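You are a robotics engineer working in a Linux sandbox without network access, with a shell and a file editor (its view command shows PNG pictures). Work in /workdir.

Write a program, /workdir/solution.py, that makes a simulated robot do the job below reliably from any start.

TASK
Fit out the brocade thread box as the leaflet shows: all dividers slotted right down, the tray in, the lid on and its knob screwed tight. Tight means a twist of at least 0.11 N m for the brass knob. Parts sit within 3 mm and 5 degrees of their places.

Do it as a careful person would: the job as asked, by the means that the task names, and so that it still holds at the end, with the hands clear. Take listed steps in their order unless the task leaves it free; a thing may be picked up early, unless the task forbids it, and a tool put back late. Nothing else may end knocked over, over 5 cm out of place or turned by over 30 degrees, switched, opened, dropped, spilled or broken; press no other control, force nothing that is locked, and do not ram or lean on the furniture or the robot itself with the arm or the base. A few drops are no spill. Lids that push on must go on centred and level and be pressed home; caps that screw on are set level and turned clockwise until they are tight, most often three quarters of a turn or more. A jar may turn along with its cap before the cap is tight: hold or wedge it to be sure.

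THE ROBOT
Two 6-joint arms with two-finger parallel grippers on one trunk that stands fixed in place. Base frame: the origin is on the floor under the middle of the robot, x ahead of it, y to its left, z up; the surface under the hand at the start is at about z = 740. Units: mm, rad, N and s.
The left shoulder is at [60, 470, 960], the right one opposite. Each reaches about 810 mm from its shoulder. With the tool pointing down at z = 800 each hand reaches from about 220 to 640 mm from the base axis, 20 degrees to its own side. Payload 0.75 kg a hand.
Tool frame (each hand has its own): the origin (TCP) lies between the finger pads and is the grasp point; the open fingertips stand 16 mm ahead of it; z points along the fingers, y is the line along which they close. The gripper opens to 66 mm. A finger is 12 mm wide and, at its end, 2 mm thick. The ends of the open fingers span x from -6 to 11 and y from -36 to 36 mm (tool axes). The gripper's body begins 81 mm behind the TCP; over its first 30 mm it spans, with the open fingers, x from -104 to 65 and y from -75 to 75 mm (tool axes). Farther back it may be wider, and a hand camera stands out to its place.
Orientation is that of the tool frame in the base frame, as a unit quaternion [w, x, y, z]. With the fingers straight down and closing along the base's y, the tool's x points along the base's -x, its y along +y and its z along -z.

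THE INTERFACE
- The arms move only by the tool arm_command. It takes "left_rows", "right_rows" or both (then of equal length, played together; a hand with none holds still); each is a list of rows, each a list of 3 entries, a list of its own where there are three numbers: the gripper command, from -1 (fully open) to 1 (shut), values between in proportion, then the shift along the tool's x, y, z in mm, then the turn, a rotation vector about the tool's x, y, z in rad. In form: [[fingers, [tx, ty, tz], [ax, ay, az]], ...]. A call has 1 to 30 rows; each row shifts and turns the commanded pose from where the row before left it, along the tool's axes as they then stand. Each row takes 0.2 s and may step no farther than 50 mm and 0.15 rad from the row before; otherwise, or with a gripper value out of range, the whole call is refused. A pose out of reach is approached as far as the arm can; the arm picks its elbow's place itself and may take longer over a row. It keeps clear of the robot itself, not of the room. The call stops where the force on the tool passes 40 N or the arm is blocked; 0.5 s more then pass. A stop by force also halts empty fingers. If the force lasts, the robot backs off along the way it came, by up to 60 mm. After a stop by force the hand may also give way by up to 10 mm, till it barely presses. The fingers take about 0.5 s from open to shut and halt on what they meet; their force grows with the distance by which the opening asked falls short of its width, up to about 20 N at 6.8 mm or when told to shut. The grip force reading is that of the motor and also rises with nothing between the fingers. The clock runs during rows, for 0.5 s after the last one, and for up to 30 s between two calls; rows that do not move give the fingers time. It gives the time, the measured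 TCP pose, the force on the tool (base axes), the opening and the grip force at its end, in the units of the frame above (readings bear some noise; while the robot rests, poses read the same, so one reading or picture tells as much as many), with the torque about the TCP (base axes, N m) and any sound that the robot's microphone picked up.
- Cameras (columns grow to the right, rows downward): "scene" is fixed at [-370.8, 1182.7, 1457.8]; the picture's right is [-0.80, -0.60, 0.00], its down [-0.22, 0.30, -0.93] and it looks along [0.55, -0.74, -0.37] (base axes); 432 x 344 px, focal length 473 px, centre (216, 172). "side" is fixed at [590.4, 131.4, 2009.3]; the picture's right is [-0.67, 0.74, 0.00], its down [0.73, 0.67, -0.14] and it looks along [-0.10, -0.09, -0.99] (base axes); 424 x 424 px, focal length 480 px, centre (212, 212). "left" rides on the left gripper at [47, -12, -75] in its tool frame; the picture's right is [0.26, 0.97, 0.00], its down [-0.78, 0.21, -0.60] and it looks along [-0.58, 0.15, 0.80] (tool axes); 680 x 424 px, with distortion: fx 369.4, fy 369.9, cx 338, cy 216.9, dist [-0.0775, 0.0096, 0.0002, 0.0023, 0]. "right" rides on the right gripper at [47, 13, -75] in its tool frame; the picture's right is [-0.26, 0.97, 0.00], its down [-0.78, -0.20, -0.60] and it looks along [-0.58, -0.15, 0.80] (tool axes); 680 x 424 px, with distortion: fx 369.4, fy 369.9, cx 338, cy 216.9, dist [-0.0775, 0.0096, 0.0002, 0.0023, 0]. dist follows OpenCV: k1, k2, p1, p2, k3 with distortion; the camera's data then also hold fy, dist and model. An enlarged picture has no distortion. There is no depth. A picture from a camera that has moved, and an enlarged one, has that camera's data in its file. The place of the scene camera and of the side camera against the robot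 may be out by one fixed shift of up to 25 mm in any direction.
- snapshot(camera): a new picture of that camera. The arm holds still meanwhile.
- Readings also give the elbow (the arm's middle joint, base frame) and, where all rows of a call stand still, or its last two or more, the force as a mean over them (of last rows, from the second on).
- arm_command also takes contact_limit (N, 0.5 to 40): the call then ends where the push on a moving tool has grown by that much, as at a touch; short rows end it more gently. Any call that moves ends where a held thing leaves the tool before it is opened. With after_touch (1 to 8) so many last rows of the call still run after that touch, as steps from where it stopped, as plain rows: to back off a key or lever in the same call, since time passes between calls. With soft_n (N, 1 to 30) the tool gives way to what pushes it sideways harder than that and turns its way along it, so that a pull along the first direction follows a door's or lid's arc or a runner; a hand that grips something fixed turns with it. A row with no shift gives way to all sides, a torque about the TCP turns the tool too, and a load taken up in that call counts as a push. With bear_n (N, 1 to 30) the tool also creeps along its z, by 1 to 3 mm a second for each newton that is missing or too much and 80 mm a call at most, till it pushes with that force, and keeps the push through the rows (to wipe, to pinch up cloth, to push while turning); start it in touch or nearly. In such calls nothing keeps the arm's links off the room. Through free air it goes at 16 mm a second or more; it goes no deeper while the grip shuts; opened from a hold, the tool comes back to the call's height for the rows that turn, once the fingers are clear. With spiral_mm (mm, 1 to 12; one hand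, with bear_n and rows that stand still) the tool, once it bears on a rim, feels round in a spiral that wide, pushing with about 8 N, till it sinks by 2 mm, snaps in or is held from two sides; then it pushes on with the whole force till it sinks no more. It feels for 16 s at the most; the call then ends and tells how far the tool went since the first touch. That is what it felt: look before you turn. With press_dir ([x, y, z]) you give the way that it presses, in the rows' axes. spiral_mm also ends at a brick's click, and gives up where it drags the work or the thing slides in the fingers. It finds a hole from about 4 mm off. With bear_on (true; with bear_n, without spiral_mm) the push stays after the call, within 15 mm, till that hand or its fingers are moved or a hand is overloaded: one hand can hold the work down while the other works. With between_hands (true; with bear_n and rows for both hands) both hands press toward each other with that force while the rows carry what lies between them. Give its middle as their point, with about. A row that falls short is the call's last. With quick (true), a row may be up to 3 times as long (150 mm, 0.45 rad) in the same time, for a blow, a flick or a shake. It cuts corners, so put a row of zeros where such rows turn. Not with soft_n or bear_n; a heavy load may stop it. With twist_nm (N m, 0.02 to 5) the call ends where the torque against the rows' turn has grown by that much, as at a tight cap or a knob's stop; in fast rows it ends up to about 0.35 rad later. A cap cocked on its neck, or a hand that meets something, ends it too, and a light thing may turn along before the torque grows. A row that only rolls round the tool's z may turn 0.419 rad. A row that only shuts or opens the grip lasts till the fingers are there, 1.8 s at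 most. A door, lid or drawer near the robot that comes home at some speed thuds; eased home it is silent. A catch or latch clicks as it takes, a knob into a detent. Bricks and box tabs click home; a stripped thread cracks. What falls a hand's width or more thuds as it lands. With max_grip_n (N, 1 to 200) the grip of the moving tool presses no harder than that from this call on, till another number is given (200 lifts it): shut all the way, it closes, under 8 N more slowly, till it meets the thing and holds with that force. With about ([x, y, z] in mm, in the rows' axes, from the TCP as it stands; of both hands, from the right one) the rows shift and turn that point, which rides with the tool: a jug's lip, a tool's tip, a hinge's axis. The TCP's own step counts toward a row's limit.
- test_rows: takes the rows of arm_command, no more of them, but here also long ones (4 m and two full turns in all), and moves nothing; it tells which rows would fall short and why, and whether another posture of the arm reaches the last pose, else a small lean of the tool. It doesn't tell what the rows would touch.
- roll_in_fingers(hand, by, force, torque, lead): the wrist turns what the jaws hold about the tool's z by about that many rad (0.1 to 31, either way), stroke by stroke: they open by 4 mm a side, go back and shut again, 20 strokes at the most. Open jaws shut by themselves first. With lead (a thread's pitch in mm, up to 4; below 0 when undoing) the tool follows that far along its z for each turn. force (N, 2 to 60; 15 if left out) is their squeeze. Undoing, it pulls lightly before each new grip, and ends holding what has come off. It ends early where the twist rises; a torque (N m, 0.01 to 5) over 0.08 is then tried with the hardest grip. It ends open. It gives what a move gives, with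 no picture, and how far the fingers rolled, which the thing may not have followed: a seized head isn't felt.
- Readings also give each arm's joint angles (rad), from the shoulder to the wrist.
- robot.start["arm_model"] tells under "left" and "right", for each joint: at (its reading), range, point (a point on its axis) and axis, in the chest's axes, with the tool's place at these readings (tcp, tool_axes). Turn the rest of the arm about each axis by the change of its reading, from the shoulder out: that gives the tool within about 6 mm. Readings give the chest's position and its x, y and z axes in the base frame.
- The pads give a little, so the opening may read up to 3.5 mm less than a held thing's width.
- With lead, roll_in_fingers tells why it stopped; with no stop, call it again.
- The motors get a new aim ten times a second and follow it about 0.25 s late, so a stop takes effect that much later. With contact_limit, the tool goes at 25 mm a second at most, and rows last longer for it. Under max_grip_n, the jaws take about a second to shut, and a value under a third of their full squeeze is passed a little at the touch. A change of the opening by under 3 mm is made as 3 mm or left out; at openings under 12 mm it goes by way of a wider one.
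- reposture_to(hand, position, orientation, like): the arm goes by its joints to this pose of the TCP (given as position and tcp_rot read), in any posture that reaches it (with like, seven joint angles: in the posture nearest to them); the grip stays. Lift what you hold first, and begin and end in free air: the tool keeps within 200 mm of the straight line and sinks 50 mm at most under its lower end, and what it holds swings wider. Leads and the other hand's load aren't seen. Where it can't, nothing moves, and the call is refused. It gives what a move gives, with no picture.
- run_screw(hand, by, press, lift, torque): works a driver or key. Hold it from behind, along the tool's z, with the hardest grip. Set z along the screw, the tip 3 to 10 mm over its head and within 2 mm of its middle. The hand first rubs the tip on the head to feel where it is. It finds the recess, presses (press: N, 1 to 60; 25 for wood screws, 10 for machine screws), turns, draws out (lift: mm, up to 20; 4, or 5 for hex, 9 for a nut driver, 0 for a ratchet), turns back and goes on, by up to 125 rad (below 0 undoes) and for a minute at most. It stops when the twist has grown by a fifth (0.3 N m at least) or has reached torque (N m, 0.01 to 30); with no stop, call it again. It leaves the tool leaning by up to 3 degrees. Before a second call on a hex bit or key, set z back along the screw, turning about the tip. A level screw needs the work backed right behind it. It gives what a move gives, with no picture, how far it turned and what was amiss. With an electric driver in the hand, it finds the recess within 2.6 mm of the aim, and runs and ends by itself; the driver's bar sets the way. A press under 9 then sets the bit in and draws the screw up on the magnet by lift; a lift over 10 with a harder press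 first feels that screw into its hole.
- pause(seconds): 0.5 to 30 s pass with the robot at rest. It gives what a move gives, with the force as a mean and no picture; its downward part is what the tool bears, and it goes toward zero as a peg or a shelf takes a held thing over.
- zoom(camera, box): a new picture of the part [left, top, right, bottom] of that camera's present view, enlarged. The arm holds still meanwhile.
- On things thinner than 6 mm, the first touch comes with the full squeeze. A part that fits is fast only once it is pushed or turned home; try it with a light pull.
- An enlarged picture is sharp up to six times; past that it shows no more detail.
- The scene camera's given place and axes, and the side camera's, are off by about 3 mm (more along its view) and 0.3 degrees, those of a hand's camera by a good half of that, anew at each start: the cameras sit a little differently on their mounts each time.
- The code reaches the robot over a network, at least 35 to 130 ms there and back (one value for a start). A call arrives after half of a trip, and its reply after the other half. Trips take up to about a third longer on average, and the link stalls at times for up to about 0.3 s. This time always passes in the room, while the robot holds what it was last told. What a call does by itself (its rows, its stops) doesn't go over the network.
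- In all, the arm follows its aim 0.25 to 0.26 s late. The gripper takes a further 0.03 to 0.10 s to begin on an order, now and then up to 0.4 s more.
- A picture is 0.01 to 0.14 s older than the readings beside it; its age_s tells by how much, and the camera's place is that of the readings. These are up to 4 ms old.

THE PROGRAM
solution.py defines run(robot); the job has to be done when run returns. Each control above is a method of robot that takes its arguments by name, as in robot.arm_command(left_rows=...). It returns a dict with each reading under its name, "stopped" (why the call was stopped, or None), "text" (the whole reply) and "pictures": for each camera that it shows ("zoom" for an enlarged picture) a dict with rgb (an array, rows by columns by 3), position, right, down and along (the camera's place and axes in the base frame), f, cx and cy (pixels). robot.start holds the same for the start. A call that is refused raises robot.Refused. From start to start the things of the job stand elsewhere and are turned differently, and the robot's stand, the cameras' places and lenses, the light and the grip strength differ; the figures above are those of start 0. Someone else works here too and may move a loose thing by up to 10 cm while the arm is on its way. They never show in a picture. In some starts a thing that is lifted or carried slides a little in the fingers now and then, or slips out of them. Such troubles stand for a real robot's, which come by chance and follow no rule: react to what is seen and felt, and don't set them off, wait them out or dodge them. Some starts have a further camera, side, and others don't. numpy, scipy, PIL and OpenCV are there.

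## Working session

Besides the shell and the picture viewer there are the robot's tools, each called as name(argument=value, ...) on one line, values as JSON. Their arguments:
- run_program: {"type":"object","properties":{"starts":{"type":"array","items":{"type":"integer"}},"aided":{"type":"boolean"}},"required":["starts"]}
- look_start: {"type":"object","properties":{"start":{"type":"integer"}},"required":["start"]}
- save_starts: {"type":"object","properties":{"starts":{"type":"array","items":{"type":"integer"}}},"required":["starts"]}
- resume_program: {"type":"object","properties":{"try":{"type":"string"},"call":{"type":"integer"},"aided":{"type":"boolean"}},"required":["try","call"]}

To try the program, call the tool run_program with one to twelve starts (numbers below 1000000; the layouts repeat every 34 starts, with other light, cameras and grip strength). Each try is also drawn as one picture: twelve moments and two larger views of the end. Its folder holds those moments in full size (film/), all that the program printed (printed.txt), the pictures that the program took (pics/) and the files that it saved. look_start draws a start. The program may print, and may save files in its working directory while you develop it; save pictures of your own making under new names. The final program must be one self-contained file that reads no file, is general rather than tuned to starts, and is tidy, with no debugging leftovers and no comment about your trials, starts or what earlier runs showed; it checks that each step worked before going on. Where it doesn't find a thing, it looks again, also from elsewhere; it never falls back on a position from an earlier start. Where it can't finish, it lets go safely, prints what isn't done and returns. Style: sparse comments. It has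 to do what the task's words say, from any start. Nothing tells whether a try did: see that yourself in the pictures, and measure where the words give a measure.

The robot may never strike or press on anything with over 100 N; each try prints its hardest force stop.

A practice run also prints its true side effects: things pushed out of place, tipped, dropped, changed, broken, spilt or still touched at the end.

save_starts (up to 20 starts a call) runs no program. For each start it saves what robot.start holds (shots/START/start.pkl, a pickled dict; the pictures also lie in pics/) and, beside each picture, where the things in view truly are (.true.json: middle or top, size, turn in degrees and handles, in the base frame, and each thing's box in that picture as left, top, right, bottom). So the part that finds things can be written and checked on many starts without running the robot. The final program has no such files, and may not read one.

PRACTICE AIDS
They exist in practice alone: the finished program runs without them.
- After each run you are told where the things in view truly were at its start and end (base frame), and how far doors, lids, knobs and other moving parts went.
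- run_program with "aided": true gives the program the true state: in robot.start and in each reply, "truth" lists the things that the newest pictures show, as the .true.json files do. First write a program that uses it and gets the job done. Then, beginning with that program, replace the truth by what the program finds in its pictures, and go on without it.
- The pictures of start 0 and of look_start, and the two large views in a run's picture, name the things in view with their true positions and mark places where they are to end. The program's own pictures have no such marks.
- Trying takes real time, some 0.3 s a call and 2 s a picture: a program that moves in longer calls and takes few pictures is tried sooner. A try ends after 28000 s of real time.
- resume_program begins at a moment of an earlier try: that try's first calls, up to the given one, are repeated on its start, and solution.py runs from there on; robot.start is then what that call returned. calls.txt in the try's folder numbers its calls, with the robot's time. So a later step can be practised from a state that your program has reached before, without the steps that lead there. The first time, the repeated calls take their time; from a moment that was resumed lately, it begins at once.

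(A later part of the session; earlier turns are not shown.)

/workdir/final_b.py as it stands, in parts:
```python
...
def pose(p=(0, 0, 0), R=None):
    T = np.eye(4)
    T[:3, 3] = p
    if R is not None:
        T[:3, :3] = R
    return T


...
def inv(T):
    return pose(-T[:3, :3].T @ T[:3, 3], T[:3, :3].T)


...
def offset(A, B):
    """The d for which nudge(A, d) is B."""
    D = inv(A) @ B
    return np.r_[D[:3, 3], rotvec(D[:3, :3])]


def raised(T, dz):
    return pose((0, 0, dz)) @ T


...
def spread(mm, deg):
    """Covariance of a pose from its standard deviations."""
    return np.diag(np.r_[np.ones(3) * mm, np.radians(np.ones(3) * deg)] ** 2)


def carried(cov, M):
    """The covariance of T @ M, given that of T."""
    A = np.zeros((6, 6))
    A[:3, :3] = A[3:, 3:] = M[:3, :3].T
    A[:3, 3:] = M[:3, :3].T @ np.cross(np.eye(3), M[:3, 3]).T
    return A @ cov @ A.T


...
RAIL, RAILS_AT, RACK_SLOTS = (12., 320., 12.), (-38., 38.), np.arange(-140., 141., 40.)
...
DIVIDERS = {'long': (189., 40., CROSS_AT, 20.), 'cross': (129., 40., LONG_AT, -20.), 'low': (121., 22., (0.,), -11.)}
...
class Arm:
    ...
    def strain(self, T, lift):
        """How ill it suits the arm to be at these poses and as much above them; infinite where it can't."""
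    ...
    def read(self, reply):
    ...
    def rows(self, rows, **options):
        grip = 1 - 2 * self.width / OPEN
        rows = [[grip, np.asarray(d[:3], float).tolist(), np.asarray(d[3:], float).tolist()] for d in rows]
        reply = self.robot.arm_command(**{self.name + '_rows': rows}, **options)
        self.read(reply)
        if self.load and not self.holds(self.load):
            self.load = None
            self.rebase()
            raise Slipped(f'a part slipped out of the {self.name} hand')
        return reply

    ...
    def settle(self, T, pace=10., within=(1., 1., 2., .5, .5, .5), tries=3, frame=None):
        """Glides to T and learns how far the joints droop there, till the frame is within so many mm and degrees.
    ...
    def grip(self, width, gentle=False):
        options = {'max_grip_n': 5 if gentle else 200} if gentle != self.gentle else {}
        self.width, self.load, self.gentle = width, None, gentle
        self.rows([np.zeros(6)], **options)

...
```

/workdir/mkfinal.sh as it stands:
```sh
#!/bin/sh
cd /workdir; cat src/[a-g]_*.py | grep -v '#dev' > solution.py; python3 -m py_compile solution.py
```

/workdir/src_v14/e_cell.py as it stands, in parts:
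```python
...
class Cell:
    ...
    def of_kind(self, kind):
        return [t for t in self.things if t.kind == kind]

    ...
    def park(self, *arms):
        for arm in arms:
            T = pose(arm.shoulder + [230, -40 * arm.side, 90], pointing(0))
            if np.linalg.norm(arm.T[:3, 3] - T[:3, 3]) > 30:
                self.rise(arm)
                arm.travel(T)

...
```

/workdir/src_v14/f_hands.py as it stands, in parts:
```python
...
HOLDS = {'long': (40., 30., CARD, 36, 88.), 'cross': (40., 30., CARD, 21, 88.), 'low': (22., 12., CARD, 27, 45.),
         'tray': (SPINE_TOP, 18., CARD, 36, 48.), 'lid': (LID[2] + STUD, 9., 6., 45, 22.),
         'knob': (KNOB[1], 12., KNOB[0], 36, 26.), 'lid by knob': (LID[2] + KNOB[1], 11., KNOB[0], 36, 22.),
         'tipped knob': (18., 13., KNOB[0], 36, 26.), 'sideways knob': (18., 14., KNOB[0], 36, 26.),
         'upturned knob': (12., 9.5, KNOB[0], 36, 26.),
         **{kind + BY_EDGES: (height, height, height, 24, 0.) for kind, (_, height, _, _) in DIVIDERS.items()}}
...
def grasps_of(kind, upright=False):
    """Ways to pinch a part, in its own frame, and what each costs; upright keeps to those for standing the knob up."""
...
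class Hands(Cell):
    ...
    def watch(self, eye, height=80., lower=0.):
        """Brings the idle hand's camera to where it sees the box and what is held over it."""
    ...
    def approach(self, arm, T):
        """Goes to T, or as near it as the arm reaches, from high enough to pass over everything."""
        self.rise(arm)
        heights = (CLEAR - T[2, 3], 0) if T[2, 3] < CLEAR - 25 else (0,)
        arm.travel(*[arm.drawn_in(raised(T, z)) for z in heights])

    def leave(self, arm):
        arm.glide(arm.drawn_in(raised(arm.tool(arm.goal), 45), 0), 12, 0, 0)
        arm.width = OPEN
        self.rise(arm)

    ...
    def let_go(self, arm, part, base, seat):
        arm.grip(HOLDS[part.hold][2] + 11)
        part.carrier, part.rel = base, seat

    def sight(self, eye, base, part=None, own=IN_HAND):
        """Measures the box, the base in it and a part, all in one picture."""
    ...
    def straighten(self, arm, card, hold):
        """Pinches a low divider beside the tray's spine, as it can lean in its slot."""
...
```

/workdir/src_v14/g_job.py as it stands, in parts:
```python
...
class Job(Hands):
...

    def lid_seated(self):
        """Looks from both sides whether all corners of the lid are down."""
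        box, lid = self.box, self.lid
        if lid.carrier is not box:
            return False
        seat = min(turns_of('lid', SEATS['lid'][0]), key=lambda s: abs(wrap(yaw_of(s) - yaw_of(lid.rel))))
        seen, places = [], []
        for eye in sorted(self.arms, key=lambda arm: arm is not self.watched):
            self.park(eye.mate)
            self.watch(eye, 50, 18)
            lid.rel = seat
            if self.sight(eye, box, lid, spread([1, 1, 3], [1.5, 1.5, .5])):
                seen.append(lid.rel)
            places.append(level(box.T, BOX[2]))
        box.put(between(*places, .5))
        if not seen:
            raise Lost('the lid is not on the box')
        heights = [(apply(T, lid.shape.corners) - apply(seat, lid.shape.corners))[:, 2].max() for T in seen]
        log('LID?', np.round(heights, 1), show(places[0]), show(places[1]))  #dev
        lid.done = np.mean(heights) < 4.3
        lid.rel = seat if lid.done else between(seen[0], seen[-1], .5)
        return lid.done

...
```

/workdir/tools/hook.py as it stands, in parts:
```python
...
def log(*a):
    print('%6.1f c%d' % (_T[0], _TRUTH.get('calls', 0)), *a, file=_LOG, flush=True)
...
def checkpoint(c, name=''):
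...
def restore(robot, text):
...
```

```bash
cd /workdir && for r in 079_start182 079_start184 080_start183 080_start197; do echo == $r; grep -E "LEANS|stroke|tighten|KNOB (caught|turned|down)|STOPPED" runs/$r/log.txt | sed 's/  */ /g' | cut -c1-150 | tail -32; done; sed -n '520,752p' runs/082_start1018/calls.txt | awk '{printf "%s %s %s; ", $1,$2,$4}' | sed 's/arm_command//g'
```

```text
== 079_start182
1003.8 c513 LEANS lid [0, 0, 0] [0, 0, 0] [0, 0] [0] [0]
1096.3 c555 LEANS knob [0, 0, 0] [0, 0, 0] [0, 0] [0] [0]
1212.8 c617 KNOB down [ 0.7 -1.9 7.8] t0.9 [ 1.7 -1.4 6.1] 24.1 true (array([ 0., -2., 19.]), 3, [367.0, 15.0, 828.0], 0)
1220.2 c620 KNOB turned [ 0.7 -0.8 4.8] t0.5 [ 1.5 -2.5 1.3] 24.1 true (array([ 0., 0., 16.]), 0, [367.0, 15.0, 828.0], 0)
1230.9 c628 KNOB caught [-0. 0.2 4.9] t0.3 [-0.4 -0.1 -1.9] 24.1 true (array([ 0., 0., 16.]), 0, [366.0, 16.0, 828.0], 0)
1230.9 c629 LEANS caught [0, 0, 0] [0, 0, 0] [0, 0] [0] [0]
1248.9 c637 stroke False 24.3 0.06 [ 1.1 -1.1 5.7] [ 1.2 -1.2 20. ]
1276.5 c647 stroke False 24.9 0.03 [ 0.4 -0.7 3.4] [-0.2 -0.7 22.2]
1299.7 c655 stroke False 24.8 -0.01 [ 0.2 -0.5 2.5] [ 0.4 -0.6 21.7]
1317.0 c662 stroke False 24.3 0.05 [ 0.7 -1.1 6.3] [ 0.9 -1.4 21.9]
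1336.7 c670 stroke False 24.8 0.05 [-1.5 2.3 1.5] [-0.5 -0.5 20.8]
1355.3 c677 stroke False 24.8 0.02 [-0.2 -0.2 2.3] [ 0.1 -0.6 21.7]
1370.1 c684 STOPPED arm_command stopped in row 13 (left hand): the torque grew by the amount asked; the commanded pose is now the measured one
1370.1 c684 stroke True 24.4 -0.17 [ 0.9 -0.2 0.8] [ 1.5 -1.5 20.9]
1389.5 c700 tighten [0.0, 0.02, 0.0] [0.13 0.07 0.13 0.16 0.21 0.21]
1435.2 c726 LEANS end [0, 0, 3] [0, 0, 0] [0, 0] [0] [0]
1471.1 c744 LEANS tidied [0, 0, 3] [0, 0, 0] [0, 0] [0] [0]
== 079_start184
1113.9 c563 LEANS lid [1, 0, 1] [0, 0, 1] [0, 0] [0] [0]
1200.5 c602 LEANS knob [0, 0, 0] [0, 0, 0] [0, 0] [0] [0]
1323.2 c665 KNOB down [ 1.7 -1.4 8.7] t0.5 [-1.4 2.2 3. ] 24.3 true (array([ 1., -1., 19.]), 0, [381.0, 86.0, 828.0], 0)
1330.9 c668 KNOB turned [-0.2 -2.5 8.1] t0.5 [ 0.6 -1.7 4.6] 24.3 true (array([ 0., -3., 19.]), 1, [381.0, 86.0, 828.0], 0)
1360.4 c687 KNOB down [0. 0.2 5.4] t0.3 [-2.2 3.5 -2.2] 24.3 true (array([ 0., 0., 17.]), 0, [381.0, 86.0, 828.0], 0)
1368.0 c690 KNOB turned [ 0.1 -0.1 5. ] t0.3 [-0.2 0.3 -1.7] 24.3 true (array([ 0., 0., 16.]), 0, [381.0, 86.0, 828.0], 0)
1379.4 c698 KNOB caught [-0.4 0.7 5.2] t0.2 [-2. 2.2 -2.1] 24.3 true (array([ 0., 0., 16.]), 0, [381.0, 87.0, 828.0], 0)
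1379.4 c699 LEANS caught [0, 0, 4] [0, 0, 0] [0, 0] [0] [0]
1403.7 c707 stroke False 24.3 0.0 [-0.1 0.6 1. ] [ 1.5 -1.2 20.2]
1425.3 c714 stroke False 24.8 0.04 [-2. 2.1 3.4] [ 0.3 -1.1 20.6]
1450.5 c722 stroke False 24.6 0.0 [-1.2 1.4 3.1] [ 1.2 -1.4 21.3]
1470.9 c729 stroke False 24.3 0.05 [-0.4 2.2 2.9] [ 0.4 -1.1 22.1]
1495.9 c737 stroke False 24.8 0.0 [-0.4 0.2 4.1] [ 0.5 -0.4 20.3]
1517.2 c744 stroke False 24.8 0.05 [-0.8 1.3 2.6] [ 0.6 -0.3 22.3]
1536.4 c752 STOPPED arm_command stopped in row 12 (left hand): the torque grew by the amount asked; the commanded pose is now the measured one
1536.4 c752 stroke True 24.3 -0.13 [ 1.6 -1.4 0.2] [ 3.1 -0.3 21.9]
1557.8 c769 tighten [-0.01, 0.0, 0.01] [0.11 0.13 0.18 0.19 0.22 0.19 0.31]
1605.6 c795 LEANS end [0, 0, 3] [0, 0, 0] [0, 0] [0] [0]
1644.2 c814 LEANS tidied [0, 0, 3] [0, 0, 0] [0, 0] [0] [0]
== 080_start183
1035.5 c528 LEANS lid [0, 0, 2] [0, 0, 0] [0, 0] [0] [0]
1120.5 c567 LEANS knob [0, 0, 2] [0, 0, 0] [0, 0] [0] [0]
1223.0 c624 KNOB down [ 1.7 -1.3 8.1] t0.4 [ 1.8 -1.5 1.9] 24.4 true (array([ 2., -1., 19.]), 0, [395.0, 37.0, 828.0], 0)
1230.5 c627 KNOB turned [-0.3 -1.1 4.1] t0.5 [ 0.4 -0.1 -0.6] 24.4 true (array([ 0., 0., 16.]), 0, [396.0, 36.0, 828.0], 0)
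1240.9 c635 KNOB caught [-0.2 0.6 4.4] t0.3 [-2.5 3. -3.7] 24.4 true (array([ 0., 0., 16.]), 0, [396.0, 38.0, 828.0], 0)
1240.9 c636 LEANS caught [0, 0, 1] [0, 0, 0] [0, 0] [0] [0]
1262.0 c644 stroke False 24.6 0.01 [-0.2 0.8 0.2] [ 0.8 -0.7 21.5]
1285.9 c652 stroke False 25.0 0.06 [ 0.7 -1.5 5. ] [ 0.8 -0.9 21.6]
1307.4 c659 stroke False 24.4 0.03 [-3.2 4.9 -0.3] [-0.5 0.2 21.6]
1332.3 c669 stroke False 24.6 0.05 [-1.3 2.2 2. ] [ 0.4 -0.6 20.8]
1360.0 c678 stroke False 25.0 0.03 [-2.9 4.6 -0.1] [-0.5 -0.9 20.6]
1383.2 c685 stroke False 24.6 0.04 [-0.2 0.8 2.3] [-0.2 -0.9 22.2]
1403.2 c694 STOPPED arm_command stopped in row 17 (left hand): the torque grew by the amount asked; the commanded pose is now the measured one
1403.2 c694 stroke True 24.6 -0.16 [ 1. -0.9 0.1] [-0.3 -1.1 20.8]
1427.2 c712 tighten [0.01, -0.01, 0.0] [-0.04 0.03 0.15 0.16 0.23 0.24]
1473.9 c738 LEANS end [0, 2, 0] [0, 0, 0] [0, 0] [0] [0]
1513.2 c758 LEANS tidied [0, 2, 0] [0, 0, 0] [0, 0] [0] [0]
== 080_start197
 989.1 c502 LEANS lid [0, 0, 0] [0, 0, 0] [0, 0] [0] [0]
1084.0 c545 LEANS knob [0, 0, 0] [0, 0, 0] [0, 0] [0] [0]
1190.2 c604 KNOB down [ 0. -0.2 5.9] t0.6 [-1.9 -3. -2.8] 24.8 true (array([ 0., 0., 16.]), 0, [341.0, 17.0, 828.0], 0)
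1197.6 c607 KNOB turned [ 0. -0.3 7.3] t0.6 [-2.8 -5.8 -2.8] 24.8 true (array([ 0., 0., 16.]), 0, [341.0, 16.0, 830.0], 0)
1208.8 c615 KNOB caught [-0.3 -0.2 7.1] t0.6 [ 2.5 3.2 -2. ] 24.8 true (array([ 0., 0., 16.]), 0, [341.0, 17.0, 829.0], 0)
1208.8 c616 LEANS caught [0, 0, 0] [0, 0, 0] [0, 0] [0] [0]
1227.8 c623 stroke False 24.8 0.06 [ 0.5 -0.7 -0.2] [ 0.4 -0.5 21. ]
1253.7 c632 stroke False 24.0 0.03 [-3.2 -6.8 -0.2] [ 0.8 -0.3 19.6]
1270.7 c639 stroke False 24.8 0.05 [-0.8 -0.6 -0.3] [ 0.9 0. 21.2]
1290.8 c647 stroke False 24.8 0.03 [-0.8 -2.1 1.6] [ 1.3 -0.2 20.4]
1318.0 c656 stroke False 24.4 0.02 [0.1 1.1 0.3] [ 0.4 -0.7 17.9]
1342.7 c665 stroke False 24.8 -0.02 [0.6 0.4 3.4] [ 1.9 -0.8 21.5]
1363.9 c674 STOPPED arm_command stopped in row 13 (right hand): the torque grew by the amount asked; the commanded pose is now the measured one
1363.9 c674 stroke True 24.8 -0.08 [0.7 1.8 0.5] [ 0.7 1.7 19.2]
1388.7 c694 tighten [0.01, 0.01, 0.01] [0.08 0.12 0.12 0.14 0.16 0.13 0.21 0.17 0.21]
1441.1 c722 LEANS end [0, 2, 0] [0, 0, 0] [0, 0] [0] [0]
1446.5 c724 LEANS tidied [0, 2, 0] [0, 0, 0] [0, 0] [0] [0]
520 1049.7 ; 521 1052.7 ; 522 1055.3 ; 523 1056.4 ; 524 1059.0 ; 525 1060.6 ; 526 1063.8 ; 527 1066.5 ; 528 1067.7 pause; 529 1067.8 zoom; 530 1072.6 ; 531 1075.2 ; 532 1077.4 ; 533 1080.5 ; 534 1083.5 ; 535 1086.5 ; 536 1087.5 ; 537 1089.2 ; 538 1090.2 ; 539 1095.6 ; 540 1097.8 ; 541 1100.5 ; 542 1101.7 pause; 543 1101.8 zoom; 544 1106.1 ; 545 1111.2 ; 546 1113.8 ; 547 1115.0 pause; 548 1115.1 zoom; 549 1120.4 ; 550 1122.8 ; 551 1124.0 pause; 552 1124.2 zoom; 553 1126.8 ; 554 1128.0 pause; 555 1128.1 zoom; 556 1129.3 ; 557 1132.5 ; 558 1135.1 ; 559 1138.4 ; 560 1139.4 ; 561 1142.0 ; 562 1143.8 ; 563 1146.3 ; 564 1147.1 ; 565 1150.5 ; 566 1153.2 ; 567 1156.2 ; 568 1160.2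 ; 569 1161.2 ; 570 1162.0 ; 571 1164.9 ; 572 1167.5 ; 573 1168.5 ; 574 1169.7 ; 575 1171.1 ; 576 1173.8 ; 577 1176.4 ; 578 1179.0 ; 579 1181.7 ; 580 1182.7 ; 581 1184.5 ; 582 1188.3 ; 583 1189.5 ; 584 1190.8 pause; 585 1190.9 snapshot; 586 1192.4 ; 587 1193.6 pause; 588 1193.7 snapshot; 589 1195.6 ; 590 1196.8 pause; 591 1196.9 snapshot; 592 1198.3 ; 593 1199.5 pause; 594 1199.6 snapshot; 595 1204.6 ; 596 1207.2 ; 597 1210.7 ; 598 1213.3 ; 599 1215.9 ; 600 1218.6 ; 601 1221.2 ; 602 1223.8 ; 603 1227.0 ; 604 1233.3 ; 605 1234.5 pause; 606 1234.6 snapshot; 607 1238.7 ; 608 1239.9 pause; 609 1240.0 snapshot; 610 1241.2 pause; 611 1241.3 snapshot; 612 1244.2 ; 613 1245.4 pause; 614 1245.5 snapshot; 615 1247.2 ; 616 1249.8 ; 617 1253.2 ; 618 1255.8 ; 619 1258.5 ; 620 1261.2 ; 621 1264.5 ; 622 1270.8 ; 623 1272.0 pause; 624 1272.1 snapshot; 625 1275.8 ; 626 1277.0 pause; 627 1277.1 snapshot; 628 1280.3 ; 629 1281.4 ; 630 1283.8 ; 631 1286.4 ; 632 1288.5 ; 633 1289.9 ; 634 1290.9 ; 635 1301.9 ; 636 1302.7 ; 637 1306.4 ; 638 1309.1 ; 639 1311.3 ; 640 1312.7 ; 641 1313.5 ; 642 1320.5 ; 643 1321.3 ; 644 1324.9 ; 645 1327.6 ; 646 1330.2 ; 647 1332.8 ; 648 1335.4 ; 649 1338.0 ; 650 1340.4 ; 651 1341.7 ; 652 1342.5 ; 653 1354.4 ; 654 1355.8 ; 655 1359.4 ; 656 1362.0 ; 657 1363.6 ; 658 1364.5 ; 659 1365.3 ; 660 1377.1 ; 661 1378.4 ; 662 1382.0 ; 663 1384.7 ; 664 1387.3 ; 665 1389.9 ; 666 1392.0 ; 667 1393.4 ; 668 1394.2 ; 669 1403.2 ; 670 1404.5 ; 671 1408.1 ; 672 1410.8 ; 673 1413.4 ; 674 1416.1 ; 675 1418.7 ; 676 1420.3 ; 677 1421.7 ; 678 1422.5 ; 679 1434.3 ; 680 1435.7 ; 681 1439.3 ; 682 1441.9 ; 683 1444.5 ; 684 1447.1 ; 685 1448.7 ; 686 1450.0 ; 687 1450.8 ; 688 1455.8 ; 689 1457.1 ; 690 1459.0 ; 691 1461.6 ; 692 1464.2 ; 693 1466.8 ; 694 1469.4 ; 695 1470.3 ; 696 1471.2 ; 697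 1472.2 ; 698 1473.8 ; 699 1475.1 ; 700 1476.0 ; 701 1476.8 ; 702 1477.6 ; 703 1478.4 ; 704 1479.2 ; 705 1480.0 ; 706 1480.8 ; 707 1481.7 ; 708 1482.5 ; 709 1483.3 ; 710 1484.1 ; 711 1488.2 ; 712 1491.3 ; 713 1492.5 pause; 714 1492.6 snapshot; 715 1494.4 ; 716 1495.6 pause; 717 1495.7 snapshot; 718 1497.4 ; 719 1498.8 pause; 720 1498.9 snapshot; 721 1500.3 ; 722 1501.5 pause; 723 1501.7 snapshot; 724 1503.8 ; 725 1508.0 ; 726 1513.1 ; 727 1515.7 ; 728 1516.9 pause; 729 1517.0 zoom; 730 1522.2 ; 731 1526.4 ; 732 1529.3 ; 733 1530.5 pause; 734 1530.6 zoom; 735 1534.0 ; 736 1535.2 pause; 737 1535.3 snapshot; 738 1538.4 ; 739 1539.5 ; 740 1542.5 ; 741 1545.1 ; 742 1547.7 ; 743 1551.3 ; 744 1552.3 ; 745 1554.5 ; 746 1556.6 ; 747 1558.7 ; 748 1561.6 ; 749 1562.7 ; 750 1564.3 ; 751 1565.9 ; 752 1568.8 ; 
```

```bash
cd /workdir && sed -n '/^class Thing/,/^def gap/p' src/e_cell.py; sed -n '/^class Cell/,/def nearer/p' src/e_cell.py; sed -n 1,22p src/f_hands.py | cut -c1-200; grep -n "LEANING" src/*.py | cut -c1-220; sed -n '/def fit_all/,/def free_hand/p' src/g_job.py; sed -n '/def slot_in/,/def drop/p' src/f_hands.py; diff -r src src_v14 && echo same
```

```text
class Thing:
    """A part and its pose, which is kept against whatever carries it: an arm, another thing or nothing."""

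    def __init__(self, kind, T=np.eye(4), carrier=None):
        self.kind, self.hold, self.shape, self.carrier = kind, kind, SHAPES[kind], carrier
        self.resting, self.done, self.origin = True, False, T
        self.put(T)

    @property
    def T(self):
        return self.rel if self.carrier is None else self.carrier.T @ self.rel

    @property
    def p(self):
        return self.T[:3, 3]

    @property
    def middle(self):
        return apply(self.T, self.shape.middle)

    def put(self, T):
        self.rel = T if self.carrier is None else inv(self.carrier.T) @ T

    def attach(self, carrier):
        T, self.carrier = self.T, carrier
        self.put(T)

    def corners(self):
        return apply(self.T, self.shape.corners)


def gap(a, b, shifts=np.zeros(3)):
class Cell:
    """The two arms and what they know of the things on the board."""

    def __init__(self, robot):
        self.robot = robot
        self.left, self.right = self.arms = [Arm(robot, name) for name in HANDS]
        self.things, self.rack, self.floor = [], None, BOARD_TOP
        self.box, self.tray, self.lid, self.knob = (Thing(kind) for kind in ('box', 'tray', 'lid', 'knob'))
        self.sightings, self.places, self.rest, self.watched = [], [], None, None
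        self.left.mate, self.right.mate = self.right, self.left

    def nearer(self, p):


# ---------------------------------------------------------------- handling

IN_HAND = spread([2., 1., 2.], [1., 3., 1.])
STEADY = spread([.8, .5, .8], [.5, 1.5, .4])
SLID = spread([5., 1., 5.], [1., 8., 2.])
LEANING = carried(spread(0., [4., 0., 0.]), pose((0, 0, -RAIL[2] / 2)))
# Where a hand looks from, against its grasp, before it takes a divider from the other.
PEEKS = np.array([about((0, 0, TIPS), (.45, 0, 0)) @ pose((80, 0, -180)), backed(pose(), 55)])
FINGERTIP = np.array([(-3, 0, TIPS), (9, 0, TIPS)])
BY_EDGES = ' by edges'
# For each part: the height of what is pinched, how deep the fingers take it, its width between them,
# the most that they may lean, and how far over its seat it has to pass.
HOLDS = {'long': (40., 30., CARD, 36, 88.), 'cross': (40., 30., CARD, 21, 88.), 'low': (22., 12., CARD, 27, 45.),
         'tray': (SPINE_TOP, 18., CARD, 36, 48.), 'lid': (LID[2] + STUD, 9., 6., 45, 22.),
         'knob': (KNOB[1], 12., KNOB[0], 36, 26.), 'lid by knob': (LID[2] + KNOB[1], 11., KNOB[0], 36, 22.),
         'tipped knob': (18., 13., KNOB[0], 36, 26.), 'sideways knob': (18., 14., KNOB[0], 36, 26.),
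         'upturned knob': (12., 9.5, KNOB[0], 36, 26.),
         **{kind + BY_EDGES: (height, height, height, 24, 0.) for kind, (_, height, _, _) in DIVIDERS.items()}}
# How far the hand can lean over flat ground, toward its camera and away from it.
LEANS = (45, -36)
src/f_hands.py:8:LEANING = carried(spread(0., [4., 0., 0.]), pose((0, 0, -RAIL[2] / 2)))
src/f_hands.py:130:        return spread([mm, mm, .4], [.15, .15, deg]) + LEANING * (part.kind in DIVIDERS)
    def fit_all(self):
        for part in self.parts:
            if not part.done:
                checkpoint(self, part.kind)  #dev
                self.retry(part, lambda: self.fit_part(part))
        self.lid.hold, self.lid.done = 'lid by knob', False
        self.retry(self.lid, lambda: self.lid_seated() or self.fit_part(self.lid))
        checkpoint(self, 'end')  #dev

    def free_hand(self, arm):
    def slot_in(self, arm, card, base, seat):
        """Lines a divider up at the mouths of its slots and lets it slide down them."""
        entry, skew = ENTRIES[card.kind]
        skew *= np.sign(wrap(arm.bearing(base.p) - yaw_of(base.T @ seat @ inv(card.rel)) - np.pi))
        rim = self.box.p[2] + BOX[2] - base.p[2]

        def at(z, yaw=0., aside=0.):
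            return base.T @ raised(seat, z - seat[2, 3]) @ turned((0, aside, 0), np.radians(yaw))

        def tell(s):  #dev
            log(s, showd(offset(base.T @ seat, card.T)), arm.force, arm.opening)  #dev
        self.approach(arm, at(rim + 50, skew) @ inv(card.rel))
        self.bring(card, at(rim + 12, skew), 10, (2, 2, 3, 1, 1, 1))
        self.sight(arm.mate, base, card)
        tell('hover')  #dev
        if skew:
            self.bring(card, at(rim + 4, skew), tries=1)
            self.bring(card, at(LEDGE + 6, skew))
            self.bring(card, at(LEDGE + 6), 8, tries=1)
            self.sight(arm.mate, base, card, STEADY)
            tell('square seen')  #dev
        for aside in (0, 0, 2, -2, 3.5, -3.5):
            self.bring(card, at(entry + 4, 0, aside), within=(1, .8, 2, 1, 1, .4))
            self.bring(card, at(entry, 0, aside), within=(1, .7, 1.8, 1, 1, .4), tries=6)
            tell('in')  #dev
            hold = inv(card.rel)
            if self.drop(arm, card, base, seat, aside):
                if card.kind == 'low':
                    self.straighten(arm, card, hold)
                return self.leave(arm)
            card.put(at(entry + 1, 0, aside))
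            self.take_hold(arm, card)
            self.sight(arm.mate, base, card, SLID)
            tell('held again')  #dev
        self.let_go(arm, card, base, inv(base.T) @ card.T)
        self.leave(arm)

    def drop(self, arm, card, base, seat, aside):
same
```

```bash
cd /workdir && python3 - <<'EOF'
import re
def sub(path, old, new):
    s = open(path).read(); assert s.count(old) == 1, (path, old, s.count(old)); open(path, 'w').write(s.replace(old, new))
sub('src/e_cell.py', "        self.resting, self.done, self.origin = True, False, T\n",
    "        self.resting, self.done, self.origin, self.last_grasp = True, False, T, None\n")
sub('src/f_hands.py', "        arm.grip(HOLDS[part.hold][2] + 11)\n        part.carrier, part.rel = base, seat\n",
    "        arm.grip(HOLDS[part.hold][2] + 11)\n        part.last_grasp = arm, inv(part.rel)\n        part.carrier, part.rel = base, seat\n")
sub('src/f_hands.py', "LEANING = carried(spread(0., [4., 0., 0.]), pose((0, 0, -RAIL[2] / 2)))\n",
    "LEANING = carried(spread(0., [4., 0., 0.]), pose((0, 0, -RAIL[2] / 2)))\n"
    "ROCKING = carried(spread([1., .5, .3], [5., .3, 2.]), pose((0, 0, -DIVIDERS['low'][1] / 2)))\n")
sub('src/g_job.py', "    def lid_seated(self):\n", '''    def lean_of(self, eye, card):
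        """How many degrees a low divider leans in its slot."""
        seat = card.rel
        self.sight(eye, self.tray, card, ROCKING)
        lean, card.rel = abs(np.degrees(offset(seat, card.rel)[3])), seat
        log('LEAN OF', np.round(card.p), round(lean, 1))  #dev
        return lean

    def plumb(self, cards):
        """Straightens the low dividers that were tipped while their neighbours went in."""
        eye = cards[-1].last_grasp[0].mate
        for _ in range(5):
            self.park(eye.mate)
            self.watch(eye)
            leans = [self.lean_of(eye, card) for card in cards]
            if max(leans) < 2.5:
                return
            card = cards[np.argmax(leans)]
            arm, hold = card.last_grasp
            eye, over = arm.mate, raised(card.T @ hold, 35)
            self.watch(eye)
            self.approach(arm, over)
            arm.settle(over, 10, (2, 2, 3, 1, 1, 1), 2)
            self.straighten(arm, card, hold)
            self.leave(arm)
        print('A low divider may still lean in its slot.')

    def lid_seated(self):
''')
sub('src/g_job.py', """        for part in self.parts:
            if not part.done:
                checkpoint(self, part.kind)  #dev
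""", """        for part in self.parts:
            if not part.done:
                checkpoint(self, part.kind)  #dev
                if part is self.lid:
                    self.plumb(self.of_kind('low'))
""")
EOF
cat > exp_plumb.py <<'EOF'
def main(robot):
    c = restore(robot, STATE)
    cards = c.of_kind('low')
    grasps, costs = grasps_of('low')
    for card in cards:
        k = costs + c.left.strain(card.T @ grasps, 45)
        card.last_grasp = c.left, grasps[k.argmin()]
    leans(c, 'before')
    c.plumb(cards)
    leans(c, 'after')
    for n in range(3):
        for card in cards:
            arm, hold = card.last_grasp
            over = raised(card.T @ hold, 35)
            c.approach(arm, over)
            arm.settle(over, 10, (2, 2, 3, 1, 1, 1), 2)
            c.straighten(arm, card, hold)
            c.leave(arm)
            c.park(arm)
            [c.lean_of(arm.mate, k) for k in cards]
            leans(c, 'again')
EOF
ls runs/079_start178/*.b64; ./mk.sh exp_plumb.py runs/079_start178/state0519.b64; sed -n '518,521p' runs/079_start178/calls.txt
```

```text
runs/079_start178/state0096.b64
runs/079_start178/state0191.b64
runs/079_start178/state0227.b64
runs/079_start178/state0260.b64
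runs/079_start178/state0296.b64
runs/079_start178/state0330.b64
runs/079_start178/state0368.b64
runs/079_start178/state0407.b64
runs/079_start178/state0445.b64
runs/079_start178/state0484.b64
runs/079_start178/state0519.b64
runs/079_start178/state0564.b64
runs/079_start178/state0742.b64
518 1000.8 s pause
519 1000.9 s zoom
520 1001.1 s snapshot
521 1004.1 s arm_command
```

resume_program(try="079_start178", call=519, aided=true)

```text
start 178: the program ran to its end; ended at 1325 s after 193 calls; force stops 0; side effects: none; picture: runs/097_start178/film.png
truly, at the start (base frame, mm): low divider middle [415.0, 200.0, 757.0], turned -90.0 degrees; cross divider middle [455.0, 200.0, 766.0], turned -90.0 degrees; low divider middle [495.0, 200.0, 757.0], turned -90.0 degrees; cross divider middle [535.0, 200.0, 766.0], turned -90.0 degrees; long divider middle [575.0, 200.0, 766.0], turned -90.0 degrees; low divider middle [615.0, 200.0, 757.0], turned -90.0 degrees; cross divider middle [655.0, 200.0, 766.0], turned -90.0 degrees; long divider middle [695.0, 200.0, 766.0], turned -90.0 degrees; lift-out tray middle [465.0, -320.0, 759.0], turned -87.0 degrees; brocade lid middle [645.0, -320.0, 768.0], turned -92.0 degrees; brass knob middle [371.0, -111.0, 755.0], turned 158.0 degrees; brocade thread box middle [575.0, -60.0, 785.0], turned -90.0 degrees; cartonnage board middle [555.0, -60.0, 749.0], turned -90.0 degrees
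truly, at the end (base frame, mm): low divider middle [342.0, -34.0, 805.0], turned -16.0 degrees; cross divider middle [342.0, -32.0, 770.0], turned -16.0 degrees; low divider middle [356.0, 12.0, 804.0], turned -16.0 degrees; cross divider middle [355.0, 13.0, 770.0], turned -16.0 degrees; long divider middle [334.0, 19.0, 770.0], turned -106.0 degrees; low divider middle [369.0, 56.0, 804.0], turned -17.0 degrees; cross divider middle [368.0, 58.0, 770.0], turned -16.0 degrees; long divider middle [376.0, 7.0, 770.0], turned -106.0 degrees; lift-out tray middle [355.0, 12.0, 803.0], turned -106.0 degrees; brocade lid middle [609.0, -268.0, 768.0], turned -85.0 degrees; brass knob middle [351.0, -162.0, 755.0], turned 155.0 degrees; brocade thread box middle [355.0, 13.0, 785.0], turned -106.0 degrees; cartonnage board middle [487.0, -22.0, 749.0], turned -83.0 degrees
```

```bash
cd /workdir && cp final_b.py solution.py; d=$(ls -d runs/*_start178 | tail -1); echo $d; grep -E "LEAN|straighten|STOPPED|Trace|Error" $d/log.txt | sed 's/  */ /g' | cut -c1-140
```

```text
runs/097_start178
 0.0 c520 LEANS before [0, 3, 6] [0, 0, 0] [0, 0] [0] [0]
1007.3 c523 LEAN OF [364. 47. 791.] 4.1
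1008.8 c525 LEAN OF [351. 2. 791.] 2.3
1010.2 c527 LEAN OF [337. -43. 791.] 1.2
1030.5 c535 straighten 2.3 [-1.4 0.3 2.3] [0.3 0.3 0.2] [ 0. 0.1 -0.3]
1039.6 c541 LEAN OF [365. 48. 791.] 1.7
1041.1 c543 LEAN OF [351. 3. 791.] 2.3
1042.5 c545 LEAN OF [338. -42. 791.] 0.8
1042.5 c546 LEANS after [0, 3, 1] [0, 0, 0] [0, 0] [0] [0]
1062.5 c554 straighten 2.3 [0.4 0.1 1.3] [-0. 0. -0.1] [ 0.8 -0.2 -0.1]
1071.7 c560 LEAN OF [365. 48. 791.] 1.3
1073.1 c562 LEAN OF [352. 3. 791.] 1.9
1074.6 c564 LEAN OF [338. -42. 791.] 0.9
1074.6 c565 LEANS again [0, 3, 0] [0, 0, 0] [0, 0] [0] [0]
1090.0 c571 straighten 2.3 [-0.5 0.1 0.1] [-0.2 0.1 -0.1] [-0.1 -1.3 -0.1]
1099.4 c577 LEAN OF [365. 49. 791.] 1.2
1100.8 c579 LEAN OF [352. 4. 791.] 1.0
1102.3 c581 LEAN OF [338. -41. 791.] 0.8
1102.3 c582 LEANS again [0, 0, 0] [0, 0, 0] [0, 0] [0] [0]
1120.7 c589 straighten 2.3 [-0.1 0.3 0.5] [-0.1 -0.1 -0. ] [-0.4 0.7 -0.5]
1130.7 c595 LEAN OF [366. 50. 790.] 1.1
1132.2 c597 LEAN OF [352. 5. 790.] 1.0
1133.7 c599 LEAN OF [339. -40. 791.] 0.6
1133.7 c600 LEANS again [0, 0, 0] [0, 0, 0] [0, 0] [0] [0]
1153.8 c608 straighten 2.3 [0.3 0.6 1.7] [-0.1 -0. 0. ] [ 0.6 0.4 -0.6]
1162.7 c614 LEAN OF [366. 51. 790.] 1.1
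1164.2 c616 LEAN OF [353. 6. 790.] 1.0
1165.6 c618 LEAN OF [339. -39. 791.] 0.8
1165.6 c619 LEANS again [0, 0, 0] [0, 0, 0] [0, 0] [0] [0]
1180.8 c625 straighten 2.3 [0.9 0.7 2.1] [-0.1 -0. -0.1] [-1.8 0.4 0.9]
1190.0 c631 LEAN OF [367. 52. 790.] 1.2
1191.5 c633 LEAN OF [353. 7. 790.] 0.2
1192.9 c635 LEAN OF [339. -37. 790.] 0.8
1192.9 c636 LEANS again [0, 1, 0] [1, 0, 0] [0, 0] [0] [0]
1219.0 c646 straighten 2.3 [-0.2 2. 0.4] [ 0.3 0.3 -0.2] [ 0.8 -4.3 1.4]
1228.8 c652 LEAN OF [367. 52. 790.] 1.2
1230.2 c654 LEAN OF [353. 8. 790.] 0.3
1231.7 c656 LEAN OF [340. -37. 790.] 2.7
1231.7 c657 LEANS again [0, 1, 0] [1, 0, 0] [0, 0] [0] [0]
1254.3 c666 straighten 2.3 [-0.3 0.9 2.9] [ 0.1 0.3 -0.2] [-0.4 0. -0.6]
1263.3 c672 LEAN OF [368. 54. 790.] 1.0
1264.8 c674 LEAN OF [354. 9. 790.] 1.3
1266.2 c676 LEAN OF [340. -36. 790.] 1.9
1266.2 c677 LEANS again [1, 0, 0] [0, 0, 0] [0, 0] [0] [0]
1281.7 c683 straighten 2.3 [0.1 0.6 2. ] [ 0.1 0.2 -0. ] [-0.8 2.1 -0.2]
1291.0 c689 LEAN OF [369. 55. 790.] 1.1
1292.5 c691 LEAN OF [355. 10. 790.] 1.2
1293.9 c693 LEAN OF [341. -35. 790.] 1.6
1293.9 c694 LEANS again [1, 0, 0] [0, 0, 0] [0, 0] [0] [0]
1312.2 c701 straighten 2.3 [0.3 1.3 1.7] [ 0.2 0.2 -0. ] [ 0.6 -3.2 -0.4]
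1321.9 c707 LEAN OF [369. 58. 789.] 1.1
1323.4 c709 LEAN OF [355. 13. 790.] 1.3
1324.8 c711 LEAN OF [341. -32. 790.] 1.6
1324.8 c712 LEANS again [1, 0, 0] [1, 1, 2] [0, 0] [0] [0]
```

```bash
cd /workdir && ./mkfinal.sh && cp solution.py final_c.py && rm -rf src_v15 && cp -r src src_v15 && diff final_b.py final_c.py; python3 -m pyflakes solution.py 2>&1 | head; grep -nE "\blog\(|checkpoint|truly|truth|open\(" solution.py; ls -d runs/*_start102* 2>/dev/null
```

```text
956c956
<         self.resting, self.done, self.origin = True, False, T
---
>         self.resting, self.done, self.origin, self.last_grasp = True, False, T, None
1305a1306
> ROCKING = carried(spread([1., .5, .3], [5., .3, 2.]), pose((0, 0, -DIVIDERS['low'][1] / 2)))
1519a1521
>         part.last_grasp = arm, inv(part.rel)
2187a2190,2215
>     def lean_of(self, eye, card):
>         """How many degrees a low divider leans in its slot."""
>         seat = card.rel
>         self.sight(eye, self.tray, card, ROCKING)
>         lean, card.rel = abs(np.degrees(offset(seat, card.rel)[3])), seat
>         return lean
> 
>     def plumb(self, cards):
>         """Straightens the low dividers that were tipped while their neighbours went in."""
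>         eye = cards[-1].last_grasp[0].mate
>         for _ in range(5):
>             self.park(eye.mate)
>             self.watch(eye)
>             leans = [self.lean_of(eye, card) for card in cards]
>             if max(leans) < 2.5:
>                 return
>             card = cards[np.argmax(leans)]
>             arm, hold = card.last_grasp
>             eye, over = arm.mate, raised(card.T @ hold, 35)
>             self.watch(eye)
>             self.approach(arm, over)
>             arm.settle(over, 10, (2, 2, 3, 1, 1, 1), 2)
>             self.straighten(arm, card, hold)
>             self.leave(arm)
>         print('A low divider may still lean in its slot.')
> 
2226a2255,2256
>                 if part is self.lid:
>                     self.plumb(self.of_kind('low'))
python3.13: No module named pyflakes
514:        log = np.log(view.smooth + 25)
564:        colours.append(np.log(view.smooth[y, x] + 8))
571:    log = np.log(view.smooth + 4)
631:    hole, around = np.log(view.smooth[y, x, 0] + 8).transpose(1, 0, 2)
641:    slot, *beside = np.log(view.smooth[y, x] + 8)
918:        """Learns from the fingertips in its pictures how the camera truly sits on the hand."""
runs/033_start102
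```

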